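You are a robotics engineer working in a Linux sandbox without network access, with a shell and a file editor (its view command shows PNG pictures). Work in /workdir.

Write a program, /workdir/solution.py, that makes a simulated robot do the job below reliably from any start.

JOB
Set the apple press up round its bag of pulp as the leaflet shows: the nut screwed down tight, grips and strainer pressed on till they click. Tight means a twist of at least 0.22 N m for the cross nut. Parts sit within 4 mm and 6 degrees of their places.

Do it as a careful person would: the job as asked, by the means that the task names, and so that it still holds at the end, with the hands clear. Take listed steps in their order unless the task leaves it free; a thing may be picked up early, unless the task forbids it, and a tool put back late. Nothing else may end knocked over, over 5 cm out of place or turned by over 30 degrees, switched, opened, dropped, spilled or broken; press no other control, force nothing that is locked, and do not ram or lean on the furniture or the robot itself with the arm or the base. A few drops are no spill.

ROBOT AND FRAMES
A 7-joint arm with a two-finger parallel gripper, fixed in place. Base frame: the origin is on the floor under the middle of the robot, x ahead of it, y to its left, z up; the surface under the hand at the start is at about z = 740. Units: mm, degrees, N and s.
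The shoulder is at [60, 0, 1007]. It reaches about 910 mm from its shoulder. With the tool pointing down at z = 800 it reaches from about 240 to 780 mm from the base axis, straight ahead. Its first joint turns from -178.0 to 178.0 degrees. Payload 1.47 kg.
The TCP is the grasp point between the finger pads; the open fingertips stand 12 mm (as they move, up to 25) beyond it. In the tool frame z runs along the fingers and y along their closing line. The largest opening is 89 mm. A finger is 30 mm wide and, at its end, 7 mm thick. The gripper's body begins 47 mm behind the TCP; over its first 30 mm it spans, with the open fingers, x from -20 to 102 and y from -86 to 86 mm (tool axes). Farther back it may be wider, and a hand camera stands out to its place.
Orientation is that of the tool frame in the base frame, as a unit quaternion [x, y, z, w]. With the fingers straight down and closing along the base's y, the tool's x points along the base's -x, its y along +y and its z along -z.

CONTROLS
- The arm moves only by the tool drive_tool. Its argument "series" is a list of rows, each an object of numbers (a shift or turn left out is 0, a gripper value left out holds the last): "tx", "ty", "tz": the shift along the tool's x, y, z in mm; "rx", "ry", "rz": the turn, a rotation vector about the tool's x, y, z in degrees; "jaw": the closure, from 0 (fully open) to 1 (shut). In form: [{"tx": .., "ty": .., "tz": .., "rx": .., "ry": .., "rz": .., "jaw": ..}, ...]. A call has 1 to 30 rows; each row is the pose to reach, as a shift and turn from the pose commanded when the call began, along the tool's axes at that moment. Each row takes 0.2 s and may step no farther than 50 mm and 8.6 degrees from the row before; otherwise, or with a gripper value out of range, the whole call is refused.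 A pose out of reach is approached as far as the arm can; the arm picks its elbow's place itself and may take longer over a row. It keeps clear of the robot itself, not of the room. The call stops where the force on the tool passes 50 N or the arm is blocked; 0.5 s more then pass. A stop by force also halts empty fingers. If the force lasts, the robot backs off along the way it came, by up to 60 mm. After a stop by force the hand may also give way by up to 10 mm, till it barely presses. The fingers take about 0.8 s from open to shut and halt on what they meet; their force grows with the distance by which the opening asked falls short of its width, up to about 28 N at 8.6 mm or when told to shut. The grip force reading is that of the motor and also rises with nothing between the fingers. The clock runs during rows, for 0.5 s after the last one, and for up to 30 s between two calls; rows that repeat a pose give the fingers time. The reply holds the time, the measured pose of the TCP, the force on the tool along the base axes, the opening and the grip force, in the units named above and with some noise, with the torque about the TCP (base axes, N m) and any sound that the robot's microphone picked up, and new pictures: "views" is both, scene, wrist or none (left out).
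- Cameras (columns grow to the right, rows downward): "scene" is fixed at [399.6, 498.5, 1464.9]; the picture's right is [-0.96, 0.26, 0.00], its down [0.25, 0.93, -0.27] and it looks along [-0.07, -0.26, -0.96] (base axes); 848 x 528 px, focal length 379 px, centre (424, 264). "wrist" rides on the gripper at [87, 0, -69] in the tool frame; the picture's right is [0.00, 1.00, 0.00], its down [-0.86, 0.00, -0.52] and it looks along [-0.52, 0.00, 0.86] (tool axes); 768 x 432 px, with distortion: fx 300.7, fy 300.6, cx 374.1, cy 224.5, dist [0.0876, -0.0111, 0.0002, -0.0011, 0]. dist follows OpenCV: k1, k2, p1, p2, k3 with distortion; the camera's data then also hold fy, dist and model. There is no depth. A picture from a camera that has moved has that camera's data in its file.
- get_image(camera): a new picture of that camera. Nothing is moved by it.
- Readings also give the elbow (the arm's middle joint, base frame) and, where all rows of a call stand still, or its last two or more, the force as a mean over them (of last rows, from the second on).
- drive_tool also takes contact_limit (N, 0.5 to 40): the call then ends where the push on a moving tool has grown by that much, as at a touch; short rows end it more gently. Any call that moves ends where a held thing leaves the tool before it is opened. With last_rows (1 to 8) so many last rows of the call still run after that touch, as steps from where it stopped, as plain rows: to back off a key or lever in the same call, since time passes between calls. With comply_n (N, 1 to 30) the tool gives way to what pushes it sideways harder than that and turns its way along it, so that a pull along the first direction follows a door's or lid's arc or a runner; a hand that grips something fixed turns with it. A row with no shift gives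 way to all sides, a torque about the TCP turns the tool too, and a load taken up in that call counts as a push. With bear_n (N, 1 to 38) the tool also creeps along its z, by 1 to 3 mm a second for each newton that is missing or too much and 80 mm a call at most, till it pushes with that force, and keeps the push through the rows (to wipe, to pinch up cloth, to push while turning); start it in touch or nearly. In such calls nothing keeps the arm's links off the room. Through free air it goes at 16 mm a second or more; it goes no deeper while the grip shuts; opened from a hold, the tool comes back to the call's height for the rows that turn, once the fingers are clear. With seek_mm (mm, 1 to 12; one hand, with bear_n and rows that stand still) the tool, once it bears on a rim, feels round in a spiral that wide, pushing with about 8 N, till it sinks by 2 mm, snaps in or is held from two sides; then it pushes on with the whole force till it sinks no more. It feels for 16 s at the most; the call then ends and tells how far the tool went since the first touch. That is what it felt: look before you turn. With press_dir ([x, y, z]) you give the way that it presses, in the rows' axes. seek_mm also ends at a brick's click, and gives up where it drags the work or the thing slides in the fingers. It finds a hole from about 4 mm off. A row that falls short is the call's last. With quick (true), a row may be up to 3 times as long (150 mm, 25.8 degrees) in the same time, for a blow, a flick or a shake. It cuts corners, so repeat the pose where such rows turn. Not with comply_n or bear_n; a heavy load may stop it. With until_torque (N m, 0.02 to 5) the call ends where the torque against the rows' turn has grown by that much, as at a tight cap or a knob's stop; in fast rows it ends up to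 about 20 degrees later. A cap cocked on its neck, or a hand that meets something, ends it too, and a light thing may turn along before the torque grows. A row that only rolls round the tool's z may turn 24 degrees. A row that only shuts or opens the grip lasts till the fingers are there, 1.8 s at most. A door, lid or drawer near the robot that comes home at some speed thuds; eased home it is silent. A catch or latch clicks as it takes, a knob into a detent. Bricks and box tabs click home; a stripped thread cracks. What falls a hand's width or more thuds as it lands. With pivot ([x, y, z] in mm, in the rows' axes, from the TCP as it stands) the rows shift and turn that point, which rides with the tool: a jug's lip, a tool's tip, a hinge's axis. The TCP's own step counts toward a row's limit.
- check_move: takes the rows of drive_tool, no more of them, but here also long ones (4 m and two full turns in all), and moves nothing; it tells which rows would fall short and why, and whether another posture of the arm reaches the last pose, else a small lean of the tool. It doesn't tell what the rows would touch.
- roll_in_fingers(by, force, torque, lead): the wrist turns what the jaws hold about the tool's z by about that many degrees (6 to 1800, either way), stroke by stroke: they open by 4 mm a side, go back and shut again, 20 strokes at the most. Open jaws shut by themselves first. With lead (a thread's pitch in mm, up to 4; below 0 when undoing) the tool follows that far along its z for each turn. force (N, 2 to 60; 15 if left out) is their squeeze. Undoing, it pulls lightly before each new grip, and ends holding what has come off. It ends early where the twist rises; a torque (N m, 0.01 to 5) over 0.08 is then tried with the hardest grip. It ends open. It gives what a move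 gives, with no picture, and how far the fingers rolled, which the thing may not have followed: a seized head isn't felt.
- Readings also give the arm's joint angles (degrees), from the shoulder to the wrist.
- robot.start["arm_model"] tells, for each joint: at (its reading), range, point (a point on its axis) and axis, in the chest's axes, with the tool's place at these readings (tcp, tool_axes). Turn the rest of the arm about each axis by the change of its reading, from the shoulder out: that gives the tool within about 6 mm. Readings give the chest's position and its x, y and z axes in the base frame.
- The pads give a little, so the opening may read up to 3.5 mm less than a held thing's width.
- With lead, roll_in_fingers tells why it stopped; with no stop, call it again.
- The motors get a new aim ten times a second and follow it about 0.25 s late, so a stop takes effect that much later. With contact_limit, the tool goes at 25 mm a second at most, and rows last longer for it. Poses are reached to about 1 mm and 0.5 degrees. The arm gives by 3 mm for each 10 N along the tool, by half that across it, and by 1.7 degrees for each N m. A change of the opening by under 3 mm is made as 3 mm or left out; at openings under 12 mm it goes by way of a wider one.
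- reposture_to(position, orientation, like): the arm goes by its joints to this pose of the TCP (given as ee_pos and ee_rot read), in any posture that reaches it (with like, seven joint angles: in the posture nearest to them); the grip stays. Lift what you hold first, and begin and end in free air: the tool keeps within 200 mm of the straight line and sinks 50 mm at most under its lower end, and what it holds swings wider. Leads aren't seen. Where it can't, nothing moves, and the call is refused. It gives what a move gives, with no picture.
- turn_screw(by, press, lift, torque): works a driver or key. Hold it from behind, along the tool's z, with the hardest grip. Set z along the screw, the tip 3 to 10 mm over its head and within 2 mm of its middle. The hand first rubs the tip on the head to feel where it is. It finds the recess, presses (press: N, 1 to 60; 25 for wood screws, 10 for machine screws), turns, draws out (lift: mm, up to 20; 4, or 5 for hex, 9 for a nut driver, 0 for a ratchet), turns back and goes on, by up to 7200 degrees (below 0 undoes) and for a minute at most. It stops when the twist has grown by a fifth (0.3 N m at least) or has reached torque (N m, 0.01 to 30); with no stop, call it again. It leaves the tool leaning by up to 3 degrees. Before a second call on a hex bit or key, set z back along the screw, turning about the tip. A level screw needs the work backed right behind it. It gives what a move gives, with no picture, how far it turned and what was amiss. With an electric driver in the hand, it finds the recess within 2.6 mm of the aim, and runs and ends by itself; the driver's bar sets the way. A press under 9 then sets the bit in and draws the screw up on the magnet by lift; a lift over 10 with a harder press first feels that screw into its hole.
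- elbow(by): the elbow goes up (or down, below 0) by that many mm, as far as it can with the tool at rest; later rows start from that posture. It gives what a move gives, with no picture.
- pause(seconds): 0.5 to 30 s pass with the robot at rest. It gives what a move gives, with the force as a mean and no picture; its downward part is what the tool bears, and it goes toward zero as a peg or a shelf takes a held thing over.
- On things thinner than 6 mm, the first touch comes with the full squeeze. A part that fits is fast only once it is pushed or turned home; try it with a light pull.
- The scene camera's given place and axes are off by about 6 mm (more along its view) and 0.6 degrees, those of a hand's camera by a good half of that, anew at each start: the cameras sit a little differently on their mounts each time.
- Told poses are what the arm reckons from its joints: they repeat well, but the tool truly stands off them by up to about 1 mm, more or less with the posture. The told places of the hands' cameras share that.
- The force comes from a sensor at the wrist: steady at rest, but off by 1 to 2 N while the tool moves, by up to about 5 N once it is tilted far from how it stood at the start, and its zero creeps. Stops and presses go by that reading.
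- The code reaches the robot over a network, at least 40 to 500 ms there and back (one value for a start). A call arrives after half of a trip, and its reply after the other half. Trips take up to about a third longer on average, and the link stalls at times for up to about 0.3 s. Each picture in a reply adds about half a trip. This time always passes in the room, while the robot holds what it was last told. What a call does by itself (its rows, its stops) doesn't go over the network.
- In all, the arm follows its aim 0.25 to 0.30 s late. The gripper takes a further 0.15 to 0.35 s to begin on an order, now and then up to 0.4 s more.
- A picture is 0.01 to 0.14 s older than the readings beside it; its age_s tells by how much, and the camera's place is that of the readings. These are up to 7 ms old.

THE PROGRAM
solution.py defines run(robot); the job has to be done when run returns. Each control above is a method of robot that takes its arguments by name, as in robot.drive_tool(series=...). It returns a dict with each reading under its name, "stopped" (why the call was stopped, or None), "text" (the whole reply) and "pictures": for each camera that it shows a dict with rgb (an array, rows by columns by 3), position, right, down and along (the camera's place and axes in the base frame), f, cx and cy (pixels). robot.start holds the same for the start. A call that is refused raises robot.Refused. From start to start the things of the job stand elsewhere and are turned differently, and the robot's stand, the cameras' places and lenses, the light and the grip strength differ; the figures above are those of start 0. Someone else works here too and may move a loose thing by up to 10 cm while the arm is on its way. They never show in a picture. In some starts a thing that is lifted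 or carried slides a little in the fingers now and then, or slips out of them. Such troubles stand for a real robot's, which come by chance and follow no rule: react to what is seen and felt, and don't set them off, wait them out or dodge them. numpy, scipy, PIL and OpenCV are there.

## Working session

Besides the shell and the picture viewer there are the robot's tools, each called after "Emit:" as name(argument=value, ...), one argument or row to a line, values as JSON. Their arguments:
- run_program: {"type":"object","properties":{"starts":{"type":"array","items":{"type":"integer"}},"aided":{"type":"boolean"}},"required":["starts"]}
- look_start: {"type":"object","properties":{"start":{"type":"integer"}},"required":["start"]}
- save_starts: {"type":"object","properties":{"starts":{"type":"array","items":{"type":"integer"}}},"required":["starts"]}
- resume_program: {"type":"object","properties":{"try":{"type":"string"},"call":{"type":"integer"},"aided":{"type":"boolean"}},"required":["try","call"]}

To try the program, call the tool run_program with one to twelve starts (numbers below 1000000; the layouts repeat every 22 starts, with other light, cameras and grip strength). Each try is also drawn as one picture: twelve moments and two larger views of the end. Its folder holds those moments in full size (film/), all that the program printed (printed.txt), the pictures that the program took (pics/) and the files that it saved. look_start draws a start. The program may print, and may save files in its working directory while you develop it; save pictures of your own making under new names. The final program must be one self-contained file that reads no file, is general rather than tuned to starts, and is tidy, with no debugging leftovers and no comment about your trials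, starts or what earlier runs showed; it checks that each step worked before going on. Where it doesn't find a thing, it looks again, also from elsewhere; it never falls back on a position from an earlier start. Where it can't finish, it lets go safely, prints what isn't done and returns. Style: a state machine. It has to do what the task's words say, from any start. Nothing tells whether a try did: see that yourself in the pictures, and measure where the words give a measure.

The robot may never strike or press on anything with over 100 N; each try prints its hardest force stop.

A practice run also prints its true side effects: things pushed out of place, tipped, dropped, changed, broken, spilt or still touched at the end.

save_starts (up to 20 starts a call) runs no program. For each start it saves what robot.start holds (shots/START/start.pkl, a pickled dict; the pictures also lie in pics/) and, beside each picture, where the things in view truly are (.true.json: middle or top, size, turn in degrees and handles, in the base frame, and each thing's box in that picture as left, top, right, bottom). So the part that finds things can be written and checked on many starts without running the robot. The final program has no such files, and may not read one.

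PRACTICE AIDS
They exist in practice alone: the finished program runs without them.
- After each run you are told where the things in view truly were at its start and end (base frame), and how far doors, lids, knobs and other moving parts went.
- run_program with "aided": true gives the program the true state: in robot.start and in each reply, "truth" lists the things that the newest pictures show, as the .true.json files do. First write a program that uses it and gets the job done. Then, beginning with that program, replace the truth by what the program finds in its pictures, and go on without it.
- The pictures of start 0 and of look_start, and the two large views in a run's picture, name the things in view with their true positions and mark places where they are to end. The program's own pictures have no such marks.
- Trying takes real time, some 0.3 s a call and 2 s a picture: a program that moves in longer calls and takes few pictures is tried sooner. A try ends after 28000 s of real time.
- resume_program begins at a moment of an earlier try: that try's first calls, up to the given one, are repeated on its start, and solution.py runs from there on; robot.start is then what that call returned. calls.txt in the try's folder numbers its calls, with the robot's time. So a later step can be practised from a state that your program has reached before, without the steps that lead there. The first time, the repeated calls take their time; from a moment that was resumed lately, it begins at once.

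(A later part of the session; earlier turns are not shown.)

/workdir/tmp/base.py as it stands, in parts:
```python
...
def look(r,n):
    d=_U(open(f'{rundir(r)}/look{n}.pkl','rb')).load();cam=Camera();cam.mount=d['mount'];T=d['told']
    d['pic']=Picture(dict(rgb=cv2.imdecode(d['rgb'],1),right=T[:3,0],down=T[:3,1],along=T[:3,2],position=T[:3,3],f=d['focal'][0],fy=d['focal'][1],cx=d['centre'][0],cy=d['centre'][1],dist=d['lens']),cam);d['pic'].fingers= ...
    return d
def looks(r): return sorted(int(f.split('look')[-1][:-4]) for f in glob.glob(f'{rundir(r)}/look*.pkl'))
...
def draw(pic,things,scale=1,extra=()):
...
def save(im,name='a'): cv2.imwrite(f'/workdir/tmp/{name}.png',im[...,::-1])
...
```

```bash
cd /workdir; cat src/e_arm.py src/f_planning.py
```

```text
# ---------------------------------------------------------------- the arm

def tool_down(heading, pitch=0.0):
    """The fingers down, the hand camera looking toward the heading; a pitch lifts the camera over them."""
    return turn(z=heading) @ turn(y=pitch + 180)


CAMERA_AT, CAMERA_VIEW = np.array([87.0, 0.0, -69.0]), np.array([-0.5175, 0.0, 0.8557])


def viewpoint(target, heading, pitch, distance):
    """The tool pose from which the hand camera looks at the target."""
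    return shift(*target) @ tool_down(heading, pitch) @ shift(*-(CAMERA_AT + distance * CAMERA_VIEW))


class Kinematics:
    """The arm's joints, kept to the posture with the elbow up in the plane of the reach."""
    MOVING = [0, 1, 3, 4, 5, 6]
    MAST = np.array([-110.0, 160.0])

    def __init__(self, start):
        model, chest = start["arm_model"], shift(*start["chest position"])
        chest[:3, :3] = np.transpose(start["chest axes"])
        self.at, self.range = np.array(model["at"]), np.array(model["range"])
        self.points = apply(chest, model["point"])
        self.axes = unit(np.array(model["axis"]) @ chest[:3, :3].T)
        tool = shift(*model["tcp"])
        tool[:3, :3] = Rotation.from_matrix(np.transpose(model["tool_axes"])).as_matrix()
        self.tool, self.shoulder = chest @ tool, self.points[1]
        self.crosses = [np.cross(np.eye(3), axis) for axis in self.axes]

    def forward(self, joints):
        """For rows of joint angles: the tool's poses and the joints' points and axes."""
        angles = np.radians(np.atleast_2d(joints) - self.at)
        R, p = np.tile(np.eye(3), (len(angles), 1, 1)), np.zeros((len(angles), 3))
        points, axes = [], []
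        for angle, point, axis, K in zip(angles.T, self.points, self.axes, self.crosses):
            points.append(R @ point + p)
            axes.append(R @ axis)
            R = R @ (np.eye(3) + np.sin(angle)[:, None, None] * K + (1 - np.cos(angle))[:, None, None] * (K @ K))
            p = points[-1] - R @ point
        poses = np.tile(np.eye(4), (len(angles), 1, 1))
        poses[:, :3, :3], poses[:, :3, 3] = R, p
        return poses @ self.tool, np.stack(points, 1), np.stack(axes, 1)

    def solve(self, poses):
        """Joint angles for tool poses, and which of the poses the arm reaches with ease."""
        poses = np.reshape(poses, (-1, 4, 4))
        wrists = poses[:, :3, 3] - 247 * poses[:, :3, 2] - self.shoulder
        joints = np.tile([0.0, 15.0, 0.0, 85.0, 0.0, 75.0, 0.0], (len(poses), 1))
        joints[:, 0] = bearing(wrists.T)
        joints[:, 6] = joints[:, 0] + 270 - bearing(poses[:, :3, 1].T)
        for _ in range(22):
            reached, points, axes = self.forward(joints)
            twist = Rotation.from_matrix(poses[:, :3, :3] @ reached[:, :3, :3].transpose(0, 2, 1)).as_rotvec()
            error = np.c_[poses[:, :3, 3] - reached[:, :3, 3], 300 * twist]
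            slopes = np.concatenate([np.cross(axes, reached[:, None, :3, 3] - points), 300 * axes], 2)[:, self.MOVING]
            normal = slopes @ slopes.transpose(0, 2, 1) + 30 * np.eye(6)
            step = np.degrees(np.linalg.solve(normal, slopes @ error[:, :, None])[:, :, 0])
            joints[:, self.MOVING] += step / np.maximum(1, np.abs(step).max(1, keepdims=True) / 20)
            joints[:, 3] = np.maximum(joints[:, 3], 22)
        joints[:, [0, 4, 6]] = wrap(joints[:, [0, 4, 6]])
        inside = ((joints > self.range[:, 0] + 7) & (joints < self.range[:, 1] - 7)).all(1)
        inside &= length(points[:, [3, 5], :2] - self.MAST).min(1) > 130
        return joints, inside & (length(error) < 0.5) & (joints[:, 3] > 26) & (joints[:, 5] > -40)

    def strain(self, joints):
        """A cost that grows toward the joints' ends, a stretched arm and a straight wrist."""
        room = np.minimum(joints - self.range[:, 0], self.range[:, 1] - joints).min(-1)
        return (np.clip(1 - room / 30, 0, 1) + np.clip((40 - joints[..., 3]) / 18, 0, 1)
                + np.clip((35 - joints[..., 5]) / 20, 0, 1.5) + np.abs(joints[..., 6]) / 400)

    def links(self, joints):
        """Balls that hold the arm from its elbow to its wrist: their centres and radii."""
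        _, points, axes = self.forward(joints)
        elbow, wrist, last = points[0, 3], points[0, 5], points[0, 6]
        forearm = [wrist - axes[0, 4] * back for back in (0, 55, 110, 165, 220, 280)]
        return np.array([elbow, *forearm, last - 70 * axes[0, 6], (wrist + last) / 2]), \
            np.array([85, 62, 58, 55, 55, 60, 70, 42, 50])


class Arm:
    """Drives the tool to poses of the base frame and keeps the latest readings."""
    ROW_KEYS = ("tx", "ty", "tz", "rx", "ry", "rz")

    def __init__(self, robot):
        self.robot, self.kinematics, self.camera = robot, Kinematics(robot.start), Camera()
        self.note(robot.start)
        self.aim = self.pose
        self.camera_at = inverse(self.pose) @ Picture(robot.start["pictures"]["wrist"], self.camera).told

    def note(self, reply):
        self.stopped, self.text = reply.get("stopped"), reply["text"]
        self.pose = shift(*reply["ee_pos"])
        self.pose[:3, :3] = Rotation.from_quat(reply["ee_rot"]).as_matrix()
        self.joints = np.array(reply["joint angles"], float)
        self.force, self.torque = np.array(reply["wrist_force"]), np.array(reply["torque"])
        self.opening = reply["width"]

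    def drive(self, poses, opening=None, **options):
        """Goes through the poses, one a row.  True if it got to the last."""
        for first in range(0, len(poses), 30):
            part = poses[first:first + 30]
            rows = [dict(zip(self.ROW_KEYS, map(float, as_vector(inverse(self.aim) @ pose)))) for pose in part]
            if opening is not None:
                rows[0]["jaw"] = float(np.clip(1 - opening / MAX_OPENING, 0, 1))
            self.note(self.robot.drive_tool(series=rows, **options))
            if self.stopped:
                self.aim = self.pose
                return False
            self.aim = part[-1]
        return True

    def line(self, goal, step=30.0, start=None):
        """Rows from the commanded pose, or another start, straight to the goal."""
        start = self.aim if start is None else start
        change = as_vector(inverse(start) @ goal)
        count = int(np.ceil(max(length(change[:3]) / step, length(change[3:]) / 6, 1)))
        return [blend(start, goal, k / count) for k in range(1, count + 1)]

    def move(self, goal, step=30.0, **options):
        return self.drive(self.line(goal, step), **options)

    def settle(self, goal, within=0.4):
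        """A move in free air that is repeated till the measured pose is at the goal."""
        self.drive(self.line(goal, 15) + [goal])
        for _ in range(2):
            miss = as_vector(inverse(goal) @ self.pose)
            if self.stopped or length(miss[:3]) < within and length(miss[3:]) < within:
                break
            self.aim = blend(self.aim, self.pose, 0.8)
            self.drive(self.line(goal) + [goal])

    def set_opening(self, opening):
        self.drive([self.aim], opening)

    def rest(self, seconds=0.5):
        self.note(self.robot.pause(seconds=seconds))

    def reposture(self, goal, joints):
        """Goes to a pose by the joints.  False if the robot finds no way."""
        try:
            self.note(self.robot.reposture_to(position=goal[:3, 3].tolist(), like=[float(j) for j in joints],
                                              orientation=Rotation.from_matrix(goal[:3, :3]).as_quat().tolist()))
        except self.robot.Refused:
            return False
        self.aim = self.pose
        return True

    def swing(self, goal):
        """Goes to a pose high over the bench, in legs, and ends with the elbow up."""
        (first, last), _ = self.kinematics.solve([self.aim, goal])
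        first[6] = self.joints[6] + wrap(first[6] - self.joints[6])
        legs = np.linspace(first, last, 2 + int(abs(last[0] - first[0]) / 75))
        for begin, end in zip(legs, legs[1:]):
            way = list(self.kinematics.forward(np.linspace(begin, end, 2 + int(np.abs(end - begin).sum() / 7)))[0])
            if not self.reposture(way[-1], end):
                if self.move(way[0]) and self.drive(way):
                    self.reposture(way[-1], end)
            if self.stopped:
                raise Trouble("the arm was stopped on its way")

    def ascent(self, pose, height):
        """Poses that rise from a pose to a height, drawn toward the shoulder where the reach asks for it."""
        inward = (self.kinematics.shoulder - pose[:3, 3]) * [1, 1, 0]
        rise = max(height - pose[2, 3], 0)
        rises, pulls = np.r_[np.linspace(0, rise, 2 + int(rise / 45)), rise], np.arange(-240, 401, 20)
        grid = np.array([[shift(*unit(inward) * pull + UP * z) @ pose for pull in pulls] for z in rises])
        joints, reached = self.kinematics.solve(grid)
        cost = np.abs(pulls) + 1e4 * ~reached.reshape(len(rises), -1)
        cost += 1e3 * (joints[:, 3].reshape(cost.shape) < np.minimum(26 + rises / 12, 45)[:, None])
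        cost[-1] += 1e3 * (joints[-len(pulls):, 1] < -26)
        return [pose] + [poses[k] for poses, k in zip(grid[1:], cost.argmin(1)[1:])]

    def follow(self, poses, opening=None):
        """Goes through poses in free air."""
        rows, last = [], self.aim
        for pose in poses:
            if np.abs(pose - last).max() > 0.01:
                rows += self.line(pose, 48, start=last)
            last = pose
        if not self.drive(rows + [last], opening):
            raise Trouble("the arm was stopped on its way")

    def travel(self, goal, height, opening=None):
        """Goes up to a height, over and down to the goal."""
        if self.aim[2, 3] < height - 10:
            self.follow(self.ascent(self.aim, height))
        way = self.ascent(goal, height)[::-1]
        self.swing(way[0])
        self.follow(way, opening)

    def look(self):
        picture = Picture(self.robot.get_image(camera="wrist")["pictures"]["wrist"], self.camera)
        self.pose = picture.told @ inverse(self.camera_at)
        picture.fingers = [(finger_shape(self.opening), self.pose)]
        return picture


# ---------------------------------------------------------------- choosing a grasp

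def all_round(z, width):
    return [((0, 0, z), turn(z=a)[:3, 0], width, 0.0) for a in range(0, 180, 15)]


X, Y = np.eye(3)[:2]
SLATS = [((77.5, 0, 97), X, 13.0, 0.0)] + [
    (apply(turn(z=16.3 * k), (79.6, 0, 97)), turn(z=16.3 * k)[:3, 0], 8.8, 0.5 * abs(k)) for k in (-3, -2, 2, 3)]
# Where the pads may take a part: a point, the closing line, the width there and a cost.
HANDLES = {
    "green half": SLATS, "red half": SLATS,
    "pin": all_round(96, 18.8),
    "half plate": [((CRIB, y, 27), X, 22.0, abs(y) / 50) for y in range(-24, 25, 8)],
    "block": [((x, 0, 16), Y, 22.0, abs(x) / 25) for x in range(-40, 41, 10)]
    + [((x, 0, 12), axis, width, 3.0) for x in (-45, 0, 45) for axis, width in ((Y, 22.0), (UP, 24.0))],
    "thrust plate": all_round(20, 33.6),
    "nut": [((0, 0, 16), Y, 30.0, 0.0)] + [((x, 0, 34.5), X, 9.6, 3.0) for x in (-PEG_X, PEG_X)],
    "grip": all_round(27, 24.0),
    "dish": [((x, 0, 35), X, 3.0, 0.3) for x in (-48.5, 48.5)]
    + [((x, y, 35), Y, 3.0, 0.5) for x in (-24, 24) for y in (-26.5, 26.5)]
    + [((x, 0, 34), Y, 56.0, 0.0) for x in (-28, 28)],
    "strainer": all_round(31, 27.6),
}
BITES = {4: 0.6, 8: 0.15, 12: 0.0}
SIDEWAYS = {-8: 0.3, 0: 0.0, 8: 0.3}
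STEEPEST, FAR = 58.0, 16.0


class Grasps:
    """All the ways to hold one kind of part, as poses of the tool in the part's frame."""

    def __init__(self, kind):
        rows = []
        for point, across, width, cost in HANDLES[kind]:
            first = unit(np.cross(np.cross(across, UP if abs(across[2]) < 0.5 else Y), across))
            for y, angle in itertools.product((across, -across), range(0, 360, 10)):
                frame = shift(*point)
                frame[:3, :3] = np.c_[np.cross(y, first), y, first] @ turn(y=angle)[:3, :3]
                rows += [(frame @ shift(-side, 0, bite - fingertip(width)), width, cost + BITES[bite] + SIDEWAYS[side])
                         for bite in BITES for side in SIDEWAYS]
        self.shape, self.fits = SHAPES[kind], {}
        self.tools, self.widths, self.costs = (np.array(column) for column in zip(*rows))

    def upright(self, pose, floor):
        """Which grasps close level, lean no more than they may and stay above the floor, with the part at this pose."""
        tools = pose @ self.tools
        tips = np.array([fingertip(width) for width in self.widths])
        lowest = np.minimum(tools[:, 2, 3] + tips * tools[:, 2, 2] - 15 * np.abs(tools[:, 2, 0]),
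                            tools[:, 2, 3] + (tools[:, 2, :3] @ HAND.corners.T).min(1) - 4)
        return (np.abs(tools[:, 2, 1]) < 0.22) & (-tools[:, 2, 2] > np.cos(np.radians(STEEPEST))) & (lowest > floor + 2)

    def fit(self, k):
        """Whether the hand touches the part with its pads alone."""
        if k not in self.fits:
            self.fits[k] = all(gap((shape, self.tools[k]), (self.shape, np.eye(4))) > 1.0
                               for shape in (finger_shape(self.widths[k] + 5), HAND))
        return self.fits[k]


def gap(one, other):
    """A lower bound of the distance between two things, each (shape, pose), up to FAR."""
    least = FAR
    for (shape, pose), (body, place) in ((one, other), (other, one)):
        between = inverse(place) @ pose
        middle = apply(between, shape.middle)
        if length(middle - np.clip(middle, body.low, body.high)) > shape.radius + FAR:
            return FAR
        points = apply(between, shape.points)
        points = points[((points > body.low - FAR) & (points < body.high + FAR)).all(1)]
        if len(points):
            least = min(least, body.distance(points).min())
    return least


class Move:
    """A part, how it is held, and the poses that it is to pass through, the last one its goal."""

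    def __init__(self, part, tool, width, route):
        self.part, self.tool, self.width, self.route = part, tool, width, route


class Planner:
    """Chooses grasps that the arm reaches and that keep the hand clear of everything."""
    RISES = (0, 20, 55, 100, 160, 230)

    def __init__(self, site, kinematics):
        self.site, self.kinematics, self.grasps = site, kinematics, {}

    def grasps_of(self, kind):
        if kind not in self.grasps:
            self.grasps[kind] = Grasps(kind)
        return self.grasps[kind]

    def postures(self, tools):
        """The joint angles for tool poses, and a cost for each that is infinite out of reach."""
        keys = np.round(np.c_[tools[:, :3, 3] / 14, tools[:, :3, 1:3].reshape(-1, 6) * 12]).astype(int)
        _, first, which = np.unique(keys, axis=0, return_index=True, return_inverse=True)
        joints, reached = self.kinematics.solve(tools[first])
        lifted, liftable = self.kinematics.solve(shift(z=110) @ tools[first])
        strain = np.maximum(self.kinematics.strain(joints), self.kinematics.strain(lifted))
        strain[~reached | ~liftable | (np.abs(lifted - joints).max(1) > 60)] = np.inf
        lean = np.degrees(np.arccos(np.clip(-tools[:, 2, 2], -1, 1)))
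        slant = np.degrees(np.arccos(np.clip(-tools[:, 2, :3] @ CAMERA_VIEW, -1, 1)))
        return joints[which.ravel()], strain[which.ravel()] + 0.5 * (lean / 45) ** 2 + 0.3 * (slant / 50) ** 2

    def clearance(self, tools, opening, joints, but=()):
        """How near the hand and arm come to anything at these tool poses and above the first of them."""
        things, least = self.site.things(*but) + self.site.bounds, FAR
        centres, radii = self.kinematics.links(joints)
        for tool in [*tools[:0:-1], *(shift(z=rise) @ tools[0] for rise in self.RISES)]:
            balls = centres + tool[:3, 3] - tools[-1][:3, 3]
            for shape, pose in things:
                least = min(least, gap((finger_shape(opening), tool), (shape, pose)), gap((HAND, tool), (shape, pose)) - 1.5)
                if shape.radius > 100 and shape is not self.site.bounds[-1][0]:
                    least = min(least, (shape.distance(apply(inverse(pose), balls)) - radii).min())
                if least < 1.0:
                    return least
        return least

    def choose(self, parts, routes, shun=()):
        """The best move of one of the parts along one of the routes, or None.  Shunned grasps cost more."""
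        grasps, floor, options = self.grasps_of(parts[0].kind), self.site.bench_z, []
        pickable = [grasps.upright(part.pose, floor) for part in parts]
        placeable = [grasps.upright(route[-1], floor) & np.any(pickable, 0) for route in routes]
        pickable = [ks & np.any(placeable, 0) for ks in pickable]
        if not np.any(pickable):
            return None
        ends = []
        for poses, usable in (([part.pose for part in parts], pickable), ([route[-1] for route in routes], placeable)):
            which, ks = np.nonzero(usable)
            joints, costs = np.zeros((*np.shape(usable), 7)), np.full(np.shape(usable), np.inf)
            joints[which, ks], costs[which, ks] = self.postures(np.array(poses)[which] @ grasps.tools[ks])
            ends.append((joints, costs))
        (pick_joints, pick_costs), (place_joints, place_costs) = ends
        extra = grasps.costs.copy()
        for tool in shun:
            extra += 0.8 * (np.einsum("nij,ij->n", grasps.tools[:, :3, :3], tool[:3, :3]) > 2.9)
        costs = pick_costs[:, None] + place_costs[None] + extra
        known, best, lowest = {}, None, np.inf

        def penalty(tools, opening, joints, but):
            key = (np.round(np.array(tools)[[0, -1], :3] * [30, 30, 30, 1]).astype(int).tobytes(), opening)
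            if key not in known:
                clear = self.clearance(tools, opening, joints, but)
                known[key] = np.inf if clear < 1.0 else 5 / clear - 5 / FAR
            return known[key]

        for index in np.argsort(costs, axis=None):
            p, r, k = np.unravel_index(index, costs.shape)
            cost, tool, width = costs[p, r, k], grasps.tools[k], grasps.widths[k]
            if cost >= lowest - 0.1 or len(known) > (400 if best else 2500):
                break
            if grasps.fit(k):
                cost += penalty([pose @ tool for pose in routes[r]], width + 8, place_joints[r, k], [parts[p]])
                if cost < lowest:
                    cost += penalty([parts[p].pose @ tool], width + 14, pick_joints[p, k], [parts[p]])
                if cost < lowest:
                    best, lowest = Move(parts[p], tool, width, routes[r]), cost
        if best:
            best.cost, best.checked = lowest, len(known)
        return best

    def better_rest(self, part):
        """The next resting pose on the shortest way of regrasps that stands a part upright."""
        grasps = self.grasps_of(part.kind)
        rests = sorted(RESTS[part.kind], key=lambda rest: -rest[2, 2])
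        usable = [grasps.upright(rest, 0.0) for rest in rests]
        here, order = grasps.upright(part.pose, self.site.bench_z), [0]
        for k in order:
            if any(map(grasps.fit, np.flatnonzero(here & usable[k]))):
                return rests[k]
            order += [j for j in range(len(rests))
                      if j not in order and any(map(grasps.fit, np.flatnonzero(usable[j] & usable[k])))]
        return rests[0]

    def free_spots(self, part, count=3):
        """Points of the bench with room round them, handy for the arm."""
        site = self.site
        grid = np.dstack(np.meshgrid(*[np.arange(a + 60, b - 59, 20) for a, b in zip(site.low, site.high)]))
        spots = apply(site.press.pose, level(grid.reshape(-1, 2), 0))
        room = np.minimum(grid - site.low, site.high - grid).min(-1).ravel() + 30
        for (shape, pose), z in itertools.product(site.things(part), (8, 66)):
            room = np.minimum(room, shape.distance(apply(inverse(pose), spots + z * UP)))
        room -= part.shape.radius
        reach = length((spots - self.kinematics.shoulder)[:, :2])
        cost = np.maximum(70 - room, 0) + 0.3 * np.abs(reach - 450) + 0.03 * length(spots - part.centre) + 1e4 * (room < 12)
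        chosen = []
        while len(chosen) < count and cost.min() < 1e4:
            chosen.append(spots[cost.argmin()])
            cost[length(spots - chosen[-1]) < 90] = np.inf
        return chosen

    def routes_to_bench(self, part, rest):
        return [[shift(*spot + UP * z) @ turn(z=yaw) @ rest for z in (25, 0)]
                for spot in self.free_spots(part) for yaw in range(0, 360, 30)]
```

```bash
cd /workdir; cat src/g_steps.py src/h_job.py; cat tmp/base.py tmp/ed.py
```

```text
# ---------------------------------------------------------------- the leaflet's steps

class Step:
    """A part's place in the press's frame and the ways to it, as shifts from that place."""

    def __init__(self, kind, place, ways, turns=(0,)):
        self.kind, self.place, self.ways, self.turns = kind, place, ways, turns

    def routes(self, frame):
        return [[frame @ shift(*offset) @ self.place @ turn(z=angle) for offset in [*way, (0, 0, 0)]]
                for way in self.ways for angle in self.turns]


def from_above(height):
    return [[(0, 0, height)]]


ANY_TURN, END_FOR_END = range(0, 360, 15), (0, 180)
THRUST_Z, NUT_Z = 234.0, 260.0
LEAFLET = [
    *[Step(kind, shift(z=TRAY_Z) @ turn(z=90 - 90 * side), [[(6 * side, 0, 92), (6 * side, 0, 3.5), (0, 0, 3.5)]])
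      for kind, side in (("green half", 1), ("red half", -1))],
    *[Step("pin", shift(0, PIN_Y * side, 77.5), from_above(89), ANY_TURN) for side in (1, -1)],
    *[Step("half plate", shift(z=BAG_Z) @ turn(z=90 - 90 * side), [[(10 * side, 0, 33), (0, 0, 33)]]) for side in (1, -1)],
    *[Step("block", turn(z=90 * layer) @ shift(0, CRIB * side, 178 + 16 * layer), from_above(18), END_FOR_END)
      for layer in range(3) for side in (1, -1)],
    Step("thrust plate", shift(z=THRUST_Z), from_above(SPINDLE_Z - THRUST_Z + 10), ANY_TURN),
    Step("nut", shift(z=SPINDLE_Z), from_above(10), ANY_TURN),
    *[Step("grip", shift(PEG_X * side, 0, 20), from_above(30), ANY_TURN) for side in (1, -1)],
    Step("dish", shift(DISH_X), [[(x, y, 9), (0, 0, 9)] for x, y in ((-58, 0), (-14, 62), (-14, -62))], END_FOR_END),
    Step("strainer", shift(OUTLET_X, 0, 58), from_above(26), ANY_TURN),
]


# ---------------------------------------------------------------- the job

IN_HAND = np.array([2.0, 0.5, 2.0, 1.0, 3.0, 0.7])
NEAR_PRESS = np.array([2.0, 2.0, 1.0, 0.15, 0.15, 0.3])
WIDE = ((Edges.by_contrast, 6), (Edges.by_contrast, 4))


class Job:
    """A state machine: each state is a method that returns the next state."""
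    TRIES = 7

    def __init__(self, robot):
        self.robot, self.arm = robot, Arm(robot)
        self.site = self.planner = self.move = None
        self.steps, self.tries, self.shunned = list(LEAFLET), 0, []
        self.held, self.hold = None, None
        self.drift = np.eye(4)

    def run(self):
        state = self.survey
        while state:
            try:
                state = state()
            except (Trouble, self.robot.Refused) as trouble:
                print(f"{self.steps[0].kind}: {trouble}")
                state = self.recover

    # ---- moving and looking

    def travel(self, goal, opening=None):
        """Carries the hand and what it holds over everything on the bench to a pose."""
        points = [finger_shape(0).corners, HAND.corners]
        if self.held:
            points.append(apply(self.hold, self.held.shape.corners))
        hang = max(-(np.vstack(points) @ pose[2, :3]).min() for pose in (self.arm.aim, goal))
        self.arm.travel(goal, BENCH_Z + SPINDLE_Z + 65 + hang, opening)

    def views_of(self, point, sides, distance):
        """Pictures of a point from these sides of the way to it, as far as the arm gets there."""
        pictures, way = [], bearing(point - self.arm.kinematics.shoulder)
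        for side in sides:
            views = [viewpoint(point, way + side, pitch, distance) for pitch in (31 if side == 180 else 0, 15, 40, 52)]
            for view in np.array(views)[self.arm.kinematics.solve(views)[1]][:1]:
                self.travel(view, MAX_OPENING)
                pictures.append(self.arm.look())
        return pictures

    def sweep(self, aside=0.0):
        """Pictures of the whole bench, which the scene camera tells the direction of."""
        arm, shoulder = self.arm, self.arm.kinematics.shoulder
        scene = Picture(self.robot.start["pictures"]["scene"], Camera())
        bench = scene.on_level(np.argwhere(scene.colours[::4, ::4] == BENCH)[:, ::-1] * 4, BENCH_Z) - shoulder
        ways = bearing(bench[length(bench[:, :2]) < 900].T)
        ways = (np.mean(np.percentile(ways, [2, 98])) if len(ways) > 50 else 0) + aside + np.arange(-60, 61, 30)
        pictures = []
        for way in ways if bearing(arm.pose[:3, 3] - shoulder) < ways.mean() else ways[::-1]:
            self.travel(shift(*shoulder[:2]) @ turn(z=way) @ shift(470, 0, BENCH_Z + 420) @ tool_down(180, 32), MAX_OPENING)
            pictures.append(arm.look())
        return pictures

    def read_hold(self, picture, rounds):
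        """Measures how the part sits in the fingers."""
        part, tool, others = self.held, self.arm.pose, self.seen_things(self.held)
        pads, rated = tool @ shift(z=fingertip(self.move.width) - 8), []
        slips = [np.zeros(6)] + [np.array([x, 0, z, 0, angle, 0]) for x, z, angle in
                                 ((0, 5, 0), (0, 0, 9), (0, 0, -9), (6, 0, 0), (-6, 0, 0), (0, 0, 20), (0, 0, -20))]
        for slip in slips:
            guess = pads @ nudge(slip) @ inverse(pads) @ tool @ self.hold
            pose = fit([(part.shape, guess)], [picture], IN_HAND, pads, rounds, others) @ guess
            rated.append((support(part.shape, pose, [picture], others), pose))
            if rated[0][0] > 0.55:
                break
        rating, part.pose = max(rated, key=lambda pair: pair[0])
        self.log("hold", rating, as_vector(inverse(pads) @ part.pose @ inverse(self.hold) @ inverse(tool) @ pads))
        self.hold = inverse(tool) @ part.pose

    def seen_things(self, *but):
        """The things of the site where the latest picture of the press has them."""
        return [(shape, self.drift @ pose) for shape, pose in self.site.things(*but)]

    def read_press(self, picture, others=()):
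        """Measures how far the press stands from where the arm, in this posture, takes it to be."""
        self.drift = fit(self.site.assembly, [picture], NEAR_PRESS, self.site.press.pose @ shift(z=BAG_Z),
                         WIDE[1:] + FINE, others)
        frame = self.site.press.pose @ shift(z=BAG_Z)
        self.log("press", as_vector(inverse(frame) @ self.drift @ frame))

    def log(self, *values):
        pass

    # ---- states

    def survey(self):
        arm, sweep = self.arm, self.sweep(15 * (self.tries % 3) * (-1) ** self.tries)
        view = TopView(sweep, shift(z=BENCH_Z), (-100, -700), (800, 700))
        rated = [best_fit("press", guess, sweep, []) for guess in view.guesses(SHAPES["press"], np.eye(4), 3)]
        rating, press = max(rated, key=lambda pair: pair[0], default=(0, None))
        if rating < 0.3:
            raise Trouble("the press isn't in view")
        pictures = sweep + self.views_of(apply(press.pose, 90 * UP), (180, 265, 95, 20), 370)
        press.pose = fit([press], pictures, (6, 6, 2, 0, 0, 3), press.pose, COARSE[1:] + FINE + FINE, camera=arm.camera) @ press.pose
        if rate(press, pictures, []) < 0.55:
            raise Trouble("the press isn't seen well")
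        self.site = Site(press, pictures, arm.kinematics.shoulder)
        self.site.search(STOCK, pictures)
        self.planner, self.tries = Planner(self.site, arm.kinematics), 0
        self.log("survey", as_vector(press.pose), as_vector(arm.camera.mount), [k for k in STOCK if self.site.missing(k)])
        return self.plan

    def plan(self):
        if not self.steps:
            return self.finish
        step, planner = self.steps[0], self.planner
        parts = [thing for thing in self.site.loose if thing.kind == step.kind]
        if not parts:
            return self.search
        upright = [part for part in parts if part.pose[2, 2] > 0.9]
        self.move = planner.choose(upright, step.routes(self.frame_of(step)), self.shunned) if upright else None
        self.on_bench = self.move is None
        for part in parts:
            lying = max(RESTS[part.kind], key=lambda rest: rest[2, :3] @ part.pose[2, :3])
            for rest in (planner.better_rest(part), lying) if self.move is None else ():
                self.move = self.move or planner.choose([part], planner.routes_to_bench(part, rest), self.shunned)
        if self.move is None:
            self.site.loose = [thing for thing in self.site.loose if thing.kind != step.kind]
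            raise Trouble("no grasp fits")
        self.log("plan", step.kind, self.on_bench, self.move.cost, self.move.part.centre, apply(self.move.tool, [0, 0, fingertip(self.move.width)]), self.move.tool[2, [0, 2]])
        return self.approach

    def frame_of(self, step):
        """The pose of what a step's part goes on."""
        if step.kind == "grip":
            return next(thing.pose for thing in self.site.fitted if thing.kind == "nut")
        return self.site.press.pose

    def search(self):
        kind = self.steps[0].kind
        pictures = self.sweep(15 * (self.tries % 3) * (-1) ** self.tries)
        self.site.search(STOCK, pictures)
        self.site.search([kind], pictures, every_side=True)
        if not any(thing.kind == kind for thing in self.site.loose):
            raise Trouble("it isn't in view")
        return self.plan

    def approach(self):
        move, site = self.move, self.site
        part, grasp = move.part, move.part.pose @ move.tool
        self.travel(shift(z=max(55, site.bench_z + 150 - grasp[2, 3])) @ grasp, move.width + 14)
        picture = self.arm.look()
        rating, seen = best_fit(part.kind, part.pose, [picture], site.things(part))
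        self.log("seen", rating, seen.centre - part.centre)
        if rating < Site.LIKELY or seen.pose[:3, 2] @ part.pose[:3, 2] < 0.9:
            site.loose.remove(part)
            site.search([part.kind], [picture] + self.views_of(part.centre, (180, 110), 330), part.centre, True)
            return self.plan
        moved = length(seen.centre - part.centre)
        part.pose = seen.pose
        return self.grasp if moved < 9 else self.plan

    def grasp(self):
        arm, move = self.arm, self.move
        grasp = move.part.pose @ move.tool
        arm.settle(shift(z=42) @ grasp, 0.8)
        if not arm.move(grasp, 5, contact_limit=5):
            raise Trouble("the fingers met something on the way down")
        arm.set_opening(0)
        self.log("grasp", arm.opening, move.width, as_vector(inverse(grasp) @ arm.pose), arm.force)
        if not -4.5 < arm.opening - move.width < 2.5 or arm.opening < 0.6:
            raise Trouble("the fingers didn't close on it")
        self.held, self.hold = move.part, inverse(move.tool)
        arm.follow([shift(z=rise) @ grasp for rise in (3, 8, 16, 30, 50, 80, 110)])
        self.log("lifted", arm.opening, arm.force, arm.torque)
        self.check_hold()
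        self.drift = np.eye(4)
        self.read_hold(arm.look(), COARSE[1:] + FINE)
        return self.carry

    def check_hold(self):
        if self.arm.opening < max(self.move.width - 5.5, 0.6):
            raise Trouble("it left the fingers")

    def carry(self):
        self.travel(shift(z=4) @ self.move.route[0] @ inverse(self.hold))
        self.check_hold()
        return self.line_up

    def tool_for(self, pose):
        """The tool's pose that has the held part at this pose of the site."""
        return self.drift @ pose @ inverse(self.hold)

    def line_up(self):
        arm, route = self.arm, self.move.route
        for k, pose in enumerate(route[:-1]):
            if k and not arm.move(self.tool_for(pose), 5, contact_limit=5):
                raise Trouble("it met something on the way in")
            for _ in range(3 if k == 0 or pose[2, 3] < route[k - 1][2, 3] - 1 else 0):
                before, picture = self.tool_for(pose), arm.look()
                self.read_hold(picture, WIDE + FINE)
                if not self.on_bench:
                    self.read_press(picture, [self.held])
                change = as_vector(inverse(before) @ self.tool_for(pose))
                arm.settle(self.tool_for(pose))
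                self.check_hold()
                if length(change[:3]) < 3 and length(change[3:]) < 3:
                    break
        return self.lower

    def lower(self):
        arm, goal = self.arm, self.tool_for(self.move.route[-1])
        if arm.aim[2, 3] - goal[2, 3] < 7 or arm.move(shift(z=6) @ goal, 3, contact_limit=4):
            arm.move(shift(z=-5) @ goal, 1.2, contact_limit=3)
        height = arm.pose[2, 3] - goal[2, 3]
        self.log("lowered", height, arm.stopped, arm.force, (arm.pose - goal)[:2, 3])
        if height > 2.5:
            arm.move(self.tool_for(self.move.route[-2]), 8)
            self.tries += 1
            if self.tries > 3:
                raise Trouble("it doesn't go into its place")
            return self.line_up
        return self.release

    def release(self):
        arm, part = self.arm, self.held
        part.pose, self.held = inverse(self.drift) @ arm.pose @ self.hold, None
        arm.set_opening(self.move.width + 8)
        arm.follow([shift(z=rise) @ arm.aim for rise in (3, 8, 16, 30, 50, 70)])
        return self.plan if self.on_bench else self.inspect

    def inspect(self):
        part, goal, picture = self.move.part, self.move.route[-1], self.arm.look()
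        self.read_press(picture, [(part.shape, self.drift @ part.pose)])
        others = self.seen_things(part)
        pose = refine(part.shape, self.drift @ part.pose, [picture], LOOSE, WIDE[1:] + FINE, others)
        part.pose = inverse(self.drift) @ pose
        self.log("placed", support(part.shape, pose, [picture], others), as_vector(inverse(goal) @ part.pose))
        self.site.loose.remove(part)
        self.site.fitted.append(part)
        self.steps.pop(0)
        self.tries, self.shunned = 0, []
        return self.plan

    def recover(self):
        return None

    def finish(self):
        return None


def run(robot):
    Job(robot).run()
import sys,pickle,glob,os,json,time
_src=''.join(open(f).read() for f in sorted(glob.glob('/workdir/src/[a-z]_*.py')))
open('/workdir/tmp/sol.py','w').write(_src)
sys.path.insert(0,'/workdir/tmp')
from sol import *
def load(s): return pickle.load(open(f'/workdir/shots/{s}/start.pkl','rb'))
KN={'half plate':'half plate','press block':'block','thrust plate':'thrust plate','blue juice dish':'dish','green basket half':'green half','red basket half':'red half','basket pin':'pin','cross nut':'nut','outlet strainer':'strainer','yellow grip':'grip'}
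def truth_pose(t):
    k=KN[t['name']];c=np.array(t['centre']);y=t['yaw'];S=SHAPES[k]
    if k.endswith(' half') or k=='half plate': R=turn(z=y+90)
    elif k=='dish': R=turn(z=y+90)
    elif k=='nut' and t['tilt']>45: R=turn(z=y)@turn(x=90)
    elif k=='grip' and t['tilt']>45: R=turn(z=y)@turn(y=90)
    else: R=turn(z=y)
    return k,shift(*c)@R@shift(*-S.middle)
def truths(s):
    out=[]
    for c in('scene','wrist'):
        for t in json.load(open(f'/workdir/shots/{s}/pics/000_{c}.true.json'))['things']:
            if not any(t['centre']==o['centre'] for o in out): out.append(t)
    return [truth_pose(t) for t in out]
def true_press(s):
    T=dict((k,T) for k,T in truths(s))['strainer'];y=round(bearing(T[:3,0])+90)
    return shift(T[0,3],T[1,3],740)@turn(z=y)@shift(90,-435)
def toolof(d):
    T=shift(*d['ee_pos']);T[:3,:3]=Rotation.from_quat(d['ee_rot']).as_matrix();return T
import sol
class _U(pickle.Unpickler):
    def persistent_load(s,k): return getattr(sol,k[6:]) if k.startswith('class:') else FEET if k=='feet' else SHAPES[k]
def rundir(r): return glob.glob(f'/workdir/runs/{r}*')[0]
def look(r,n):
    d=_U(open(f'{rundir(r)}/look{n}.pkl','rb')).load();cam=Camera();cam.mount=d['mount'];T=d['told']
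    d['pic']=Picture(dict(rgb=cv2.imdecode(d['rgb'],1),right=T[:3,0],down=T[:3,1],along=T[:3,2],position=T[:3,3],f=d['focal'][0],fy=d['focal'][1],cx=d['centre'][0],cy=d['centre'][1],dist=d['lens']),cam);d['pic'].fingers=[(finger_shape(d['opening']),d['tool'])]
    return d
def looks(r): return sorted(int(f.split('look')[-1][:-4]) for f in glob.glob(f'{rundir(r)}/look*.pkl'))
def state(r,n): return _U(open(f'{rundir(r)}/st{n}.pkl','rb')).load()
def draw(pic,things,scale=1,extra=()):
    im=cv2.resize(pic.rgb.astype(np.uint8),None,fx=scale,fy=scale,interpolation=cv2.INTER_CUBIC)
    for k,t in enumerate(things):
        e=Edges(pic,*t,[o for o in things if o is not t])
        for p in e.pixels: cv2.circle(im,tuple(((p+.5)*scale-.5).round().astype(int)),1 if scale>1.5 else 0,(255,0,255),-1)
    for sh,T in extra:
        for p in pic.project(apply(T,sh.points)):
            if pic.holds(p): cv2.circle(im,tuple(((p+.5)*scale-.5).round().astype(int)),1,(0,255,255),-1)
    return im
def save(im,name='a'): cv2.imwrite(f'/workdir/tmp/{name}.png',im[...,::-1])
np.set_printoptions(suppress=True,precision=2,linewidth=160)
def edit(p,*pairs):
    p='/workdir/'+p;s=open(p).read()
    for a,b in zip(pairs[::2],pairs[1::2]):
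        assert s.count(a)==1,(p,a,s.count(a))
        s=s.replace(a,b)
    open(p,'w').write(s)
def between(p,a,b,new):
    p='/workdir/'+p;s=open(p).read();i=s.index(a);j=s.index(b,i+1) if b else len(s)
    open(p,'w').write(s[:i]+new+s[j:])
```

```bash
cd /workdir; ls -la --time-style=full-iso runs/011_start10 | head -12; ls -la --time-style=full-iso runs/011_start10/log.txt runs/011_start4/log.txt runs/011_start4/st*.pkl | head -5; grep -v 'look ' runs/011_start4/log.txt | tail -40; echo; grep -v 'look ' runs/011_start10/log.txt | tail -48
```

```text
total 49568
drwxr-xr-x  4 agent agent    4096 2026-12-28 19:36:13.020765093 +0000 .
drwxr-xr-x 17 agent agent    4096 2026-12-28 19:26:23.616740233 +0000 ..
-rw-r--r--  1 agent agent    5850 1970-01-01 00:00:00.000000000 +0000 calls.txt
drwxr-xr-x  2 agent agent    4096 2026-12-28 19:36:12.916765089 +0000 film
-rw-r--r--  1 agent agent 1817561 1970-01-01 00:00:00.000000000 +0000 film.png
-rw-r--r--  1 agent agent    9606 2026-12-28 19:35:48.651565415 +0000 log.txt
-rw-r--r--  1 agent agent 1057805 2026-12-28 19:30:19.604750187 +0000 look105.pkl
-rw-r--r--  1 agent agent  967868 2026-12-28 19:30:29.484750603 +0000 look109.pkl
-rw-r--r--  1 agent agent  967956 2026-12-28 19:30:38.995817842 +0000 look115.pkl
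-rw-r--r--  1 agent agent 1110535 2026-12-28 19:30:48.844751420 +0000 look119.pkl
-rw-r--r--  1 agent agent 1084737 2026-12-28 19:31:08.612752254 +0000 look126.pkl
-rw-r--r-- 1 agent agent   9606 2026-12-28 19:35:48.651565415 +0000 runs/011_start10/log.txt
-rw-r--r-- 1 agent agent  18143 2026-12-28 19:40:55.296411534 +0000 runs/011_start4/log.txt
-rw-r--r-- 1 agent agent 304054 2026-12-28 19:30:24.821217344 +0000 runs/011_start4/st103.pkl
-rw-r--r-- 1 agent agent 303991 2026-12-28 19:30:44.225015352 +0000 runs/011_start4/st112.pkl
-rw-r--r-- 1 agent agent 304045 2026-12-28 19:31:12.522757912 +0000 runs/011_start4/st123.pkl
line_up #366 t754 w804
   hold 0.34 [-0.12 -0.00 -0.51 -0.04 -0.27 -0.34]
      drive_tool.out of reach, approached as far as the arm can: row 1 (row 1: the arm is stretched; short by 11.0 mm and 2.0 degrees)
      drive_tool.out of reach, approached as far as the arm can: row 1 (row 1: the arm is stretched; short by 13.0 mm and 3.0 degrees)
lower #370 t760 w811
      drive_tool.out of reach, approached as far as the arm can: row 2 (row 2: the arm is stretched; short by 3.0 mm and 0.0 degrees)
   lowered 29.93 None [1.0 -0.3 -1.9] [-21.5 -9.0]
line_up #373 t765 w818
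   hold 0.32 [-0.8 -0.1 5.6 -0.2 -0.2 0.4]
      drive_tool.out of reach, approached as far as the arm can: row 1 (row 1: the arm is stretched; short by 18.0 mm and 3.0 degrees)
      drive_tool.out of reach, approached as far as the arm can: row 1 (row 1: the arm is stretched; short by 18.0 mm and 3.0 degrees)
   hold 0.35 [0.3 -0.1 -0.1 -0.3 22.0 0.0]
      drive_tool.out of reach, approached as far as the arm can: row 1 (row 1: the arm is stretched; short by 2.0 mm and 5.0 degrees)
      drive_tool.out of reach, approached as far as the arm can: row 1 (row 1: the arm is stretched; short by 10.0 mm and 6.0 degrees)
      drive_tool.out of reach, approached as far as the arm can: row 1 (row 1: the arm is stretched; short by 10.0 mm and 6.0 degrees)
   hold 0.35 [1.0 -0.1 5.7 -1.2 0.9 1.0]
      drive_tool.out of reach, approached as far as the arm can: row 1 (row 1: the arm is stretched; short by 6.0 mm and 2.0 degrees)
      drive_tool.out of reach, approached as far as the arm can: row 1 (row 1: the arm is stretched; short by 9.0 mm and 5.0 degrees)
      drive_tool.out of reach, approached as far as the arm can: row 1 (row 1: the arm is stretched; short by 9.0 mm and 5.0 degrees)
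lower #385 t779 w837
      drive_tool.out of reach, approached as far as the arm can: row 2 (row 2: the arm is stretched; short by 3.0 mm and 0.0 degrees)
      drive_tool.out of reach, approached as far as the arm can: row 7 (row 7: the arm is stretched; short by 3.0 mm and 0.0 degrees)
   lowered 57.33 None [0.9 -0.5 -1.9] [-32.9 -14.3]
line_up #388 t786 w845
   hold 0.28 [-0.4 -0.3 5.0 0.5 -0.7 -0.0]
      drive_tool.out of reach, approached as far as the arm can: row 1 (row 1: the arm is stretched; short by 10.0 mm and 4.0 degrees)
      drive_tool.out of reach, approached as far as the arm can: row 1 (row 1: the arm is stretched; short by 14.0 mm and 6.0 degrees)
   hold 0.28 [-0.3 0.0 1.0 0.3 11.3 -0.1]
      drive_tool.out of reach, approached as far as the arm can: row 1 (row 1: the arm is stretched; short by 2.0 mm and 5.0 degrees)
      drive_tool.out of reach, approached as far as the arm can: row 1 (row 1: the arm is stretched; short by 10.0 mm and 5.0 degrees)
      drive_tool.out of reach, approached as far as the arm can: row 1 (row 1: the arm is stretched; short by 10.0 mm and 5.0 degrees)
   hold 0.33 [0.3 -0.1 0.9 0.2 1.4 0.7]
      drive_tool.out of reach, approached as far as the arm can: row 1 (row 1: the arm is stretched; short by 10.0 mm and 5.0 degrees)
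      drive_tool.out of reach, approached as far as the arm can: row 1 (row 1: the arm is stretched; short by 11.0 mm and 5.0 degrees)
lower #400 t801 w864
      drive_tool.out of reach, approached as far as the arm can: row 3 (row 3: the arm is stretched; short by 5.0 mm and 0.0 degrees)
      drive_tool.out of reach, approached as far as the arm can: row 5 (row 5: the arm is stretched; short by 3.0 mm and 0.0 degrees)
   lowered 76.88 None [0.8 -0.7 -2.0] [-44.8 -20.5]
   TROUBLE it doesn't go into its place
recover #403 t806 w870

   plan block False 3.63 [521.0 35.2 750.7] [-38.0 0.0 12.0] [-0.00 -1.00]
approach #197 t398 w437
   seen 0.80 [-0.6 -1.1 0.0]
grasp #201 t409 w444
   grasp 22.10 22.00 [0.12 0.51 -0.35 0.18 -0.09 0.06] [0.30 -0.50 0.70]
   lifted 22.10 [0.50 -0.30 -0.40] [0.06 0.08 0.00]
   hold 0.82 [-0.04 -0.51 0.34 -0.05 -0.04 0.21]
carry #208 t421 w454
line_up #211 t428 w463
   hold 0.79 [0.17 -0.08 -0.18 -0.08 0.10 -0.01]
   press [-1.4 0.2 -1.0 0.1 -0.1 -0.1]
lower #215 t433 w470
   lowered 0.70 stopped in row 8: the force on the tool changed by as much as was asked; the commanded pose now lies on the row's line, as far along as the tool got [1.00 -0.40 0.20] [-0.20 0.23]
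release #217 t437 w476
inspect #219 t441 w480
   press [-1.3 0.2 -0.9 0.1 -0.0 -0.0]
   placed 0.89 [0.5 0.5 1.0 -0.3 -0.1 0.1]
plan #220 t441 w481
   plan block False 3.74 [474.8 85.2 750.8] [8.6 0.0 12.2] [-0.34 -0.94]
approach #220 t441 w482
   seen 0.81 [-0.9 -1.1 0.1]
grasp #224 t451 w490
   grasp 22.10 22.00 [0.29 0.22 0.08 -0.23 0.06 -0.03] [0.60 0.20 0.90]
   lifted 22.10 [0.60 0.20 0.20] [0.01 0.05 -0.01]
   hold 0.69 [-0.3 -0.4 -0.4 -0.0 1.1 -0.1]
carry #230 t462 w500
line_up #233 t471 w509
   hold 0.71 [-0.33 -0.14 -0.39 0.13 -0.78 0.08]
   press [-0.0 -1.5 -0.3 0.0 0.0 -0.0]
lower #237 t475 w516
   lowered 4.68 stopped in row 4: the force on the tool changed by as much as was asked; the commanded pose now lies on the row's line, as far along as the tool got [0.5 -1.1 0.9] [-0.60 0.54]
line_up #240 t480 w523
   hold 0.73 [0.10 -0.00 -0.14 -0.08 0.05 0.06]
   press [0.1 -1.1 -0.1 -0.0 0.0 0.0]
lower #244 t485 w529
   lowered 3.70 stopped in row 5: the force on the tool changed by as much as was asked; the commanded pose now lies on the row's line, as far along as the tool got [0.3 -1.4 1.2] [0.25 0.19]
line_up #247 t490 w537
   hold 0.76 [0.01 0.00 -0.00 -0.04 0.01 0.03]
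   press [0.3 -1.1 -0.5 -0.1 -0.1 0.0]
lower #251 t495 w543
   lowered 3.56 stopped in row 5: the force on the tool changed by as much as was asked; the commanded pose now lies on the row's line, as far along as the tool got [0.80 -1.00 0.30] [-0.11 0.26]
line_up #254 t500 w551
   hold 0.75 [0.04 0.01 -0.05 -0.07 0.02 -0.01]
   press [0.27 -0.54 -0.47 -0.09 -0.04 0.15]
lower #258 t505 w557
   lowered 4.37 stopped in row 5: the force on the tool changed by as much as was asked; the commanded pose now lies on the row's line, as far along as the tool got [0.30 -1.00 0.10] [-0.41 -0.46]
   TROUBLE it doesn't go into its place
recover #261 t510 w564
```

```bash
cd /workdir; grep -n 'plan nut' runs/011_start4/log.txt; awk '/plan nut/{f=1} f' runs/011_start4/log.txt | cut -c1-190 | head -36; grep -v 'look ' runs/011_start10/log.txt | grep -E 'plan |placed|lowered' | cut -c1-110 | sed 's/stopped in row.*//'
```

```text
323:   plan nut True 6.27 [279.3 296.3 754.4] [58.0 -3.6 26.3] [-0.64 -0.77]
   plan nut True 6.27 [279.3 296.3 754.4] [58.0 -3.6 26.3] [-0.64 -0.77]
approach #342 t707 w757
      look 347
   seen 0.68 [-1.1 0.4 0.0]
grasp #347 t717 w763
   grasp 10.00 9.60 [0.19 -0.28 0.36 0.03 0.04 -0.06] [0.00 -0.30 -1.00]
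   lifted 9.60 [0.0 -0.2 -4.2] [0.10 -0.13 0.03]
      look 352
   hold 0.13 [0.0 -0.0 0.0 0.0 20.0 -0.0]
carry #352 t727 w772
      drive_tool.out of reach, approached as far as the arm can: row 11 (row 11: the arm is stretched; short by 26.0 mm and 0.0 degrees)
line_up #355 t738 w784
      look 356
   hold 0.31 [-0.0 -0.0 -0.6 0.6 9.7 -0.7]
      drive_tool.out of reach, approached as far as the arm can: row 1 (row 1: the arm is stretched; short by 3.0 mm and 5.0 degrees)
      drive_tool.out of reach, approached as far as the arm can: row 1 (row 1: the arm is stretched; short by 13.0 mm and 4.0 degrees)
      drive_tool.out of reach, approached as far as the arm can: row 1 (row 1: the arm is stretched; short by 12.0 mm and 4.0 degrees)
      look 360
   hold 0.32 [0.05 -0.06 -0.08 0.07 -0.90 -0.06]
      drive_tool.out of reach, approached as far as the arm can: row 1 (row 1: the arm is stretched; short by 10.0 mm and 3.0 degrees)
      drive_tool.out of reach, approached as far as the arm can: row 1 (row 1: the arm is stretched; short by 12.0 mm and 4.0 degrees)
lower #363 t748 w797
      drive_tool.out of reach, approached as far as the arm can: row 4 (row 4: the arm is stretched; short by 3.0 mm and 0.0 degrees)
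   lowered 23.60 None [1.1 -0.3 -2.5] [-18.8 -8.3]
line_up #366 t754 w804
      look 367
   hold 0.34 [-0.12 -0.00 -0.51 -0.04 -0.27 -0.34]
      drive_tool.out of reach, approached as far as the arm can: row 1 (row 1: the arm is stretched; short by 11.0 mm and 2.0 degrees)
      drive_tool.out of reach, approached as far as the arm can: row 1 (row 1: the arm is stretched; short by 13.0 mm and 3.0 degrees)
lower #370 t760 w811
      drive_tool.out of reach, approached as far as the arm can: row 2 (row 2: the arm is stretched; short by 3.0 mm and 0.0 degrees)
   lowered 29.93 None [1.0 -0.3 -1.9] [-21.5 -9.0]
line_up #373 t765 w818
      look 374
   hold 0.32 [-0.8 -0.1 5.6 -0.2 -0.2 0.4]
      drive_tool.out of reach, approached as far as the arm can: row 1 (row 1: the arm is stretched; short by 18.0 mm and 3.0 degrees)
plan #30 t51 w64
   plan green half False 1.46 [317.7 697.4 792.4] [77.5 1.4 93.2] [0.34 -0.94]
   lowered -1.28 
   placed 0.82 [-0.15 0.12 0.38 -0.07 0.74 0.45]
plan #55 t119 w126
   plan red half False 0.97 [162.9 575.8 792.2] [77.5 -0.0 89.0] [-0.00 -1.00]
   lowered 0.31 
   placed 0.70 [1.1 0.9 -0.2 0.1 0.5 -0.5]
plan #82 t167 w181
   plan pin False 1.29 [45.5 729.4 795.2] [8.0 4.6 89.5] [0.17 -0.98]
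   lowered -1.26 
   placed 0.80 [0.1 0.2 -1.3 0.1 -0.4 0.1]
plan #105 t215 w235
   plan pin False 1.59 [84.4 768.3 795.3] [-3.4 -3.4 85.7] [0.34 -0.94]
   lowered 1.37 
   placed 0.75 [0.1 -0.4 1.2 -0.1 0.0 -0.2]
plan #126 t259 w284
   plan half plate False 2.30 [513.5 228.8 757.1] [37.7 -22.6 19.1] [-0.17 -0.98]
   lowered -0.06 
   placed 0.85 [-1.5 -1.0 1.1 0.3 0.5 -0.1]
plan #148 t304 w332
   plan half plate False 2.27 [593.4 360.6 757.2] [37.7 -22.6 19.1] [-0.17 -0.98]
   lowered 14.90 
   lowered 0.35 
   placed 0.84 [0.4 0.6 1.0 -0.2 0.5 -0.3]
plan #176 t357 w392
   plan block False 3.82 [621.4 -9.2 750.3] [-8.0 0.0 12.5] [0.50 -0.87]
   lowered 0.25 
   placed 0.88 [-0.76 -0.46 0.75 0.73 -0.38 -0.11]
plan #197 t398 w435
   plan block False 3.63 [521.0 35.2 750.7] [-38.0 0.0 12.0] [-0.00 -1.00]
   lowered 0.70 
   placed 0.89 [0.5 0.5 1.0 -0.3 -0.1 0.1]
plan #220 t441 w481
   plan block False 3.74 [474.8 85.2 750.8] [8.6 0.0 12.2] [-0.34 -0.94]
   lowered 4.68 
   lowered 3.70 
   lowered 3.56 
   lowered 4.37 
```

```bash
cd /workdir/tmp; cat > v.py <<'E'
from base import *
ims=[]
for n in (347,352,356):
    d=look('011_start4',n);p=d['pic']
    ims.append(p.rgb.astype(np.uint8))
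d=look('011_start10',looks('011_start10')[-1]);p=d['pic']
ims.append(draw(p,[*[(s,d['drift']@T) for s,T in d['site'].assembly],(d['held'].shape,d['tool']@d['hold'])]))
save(np.vstack([np.hstack(ims[:2]),np.hstack(ims[2:])]))
E
python3 v.py
```

```text
(no output)
```

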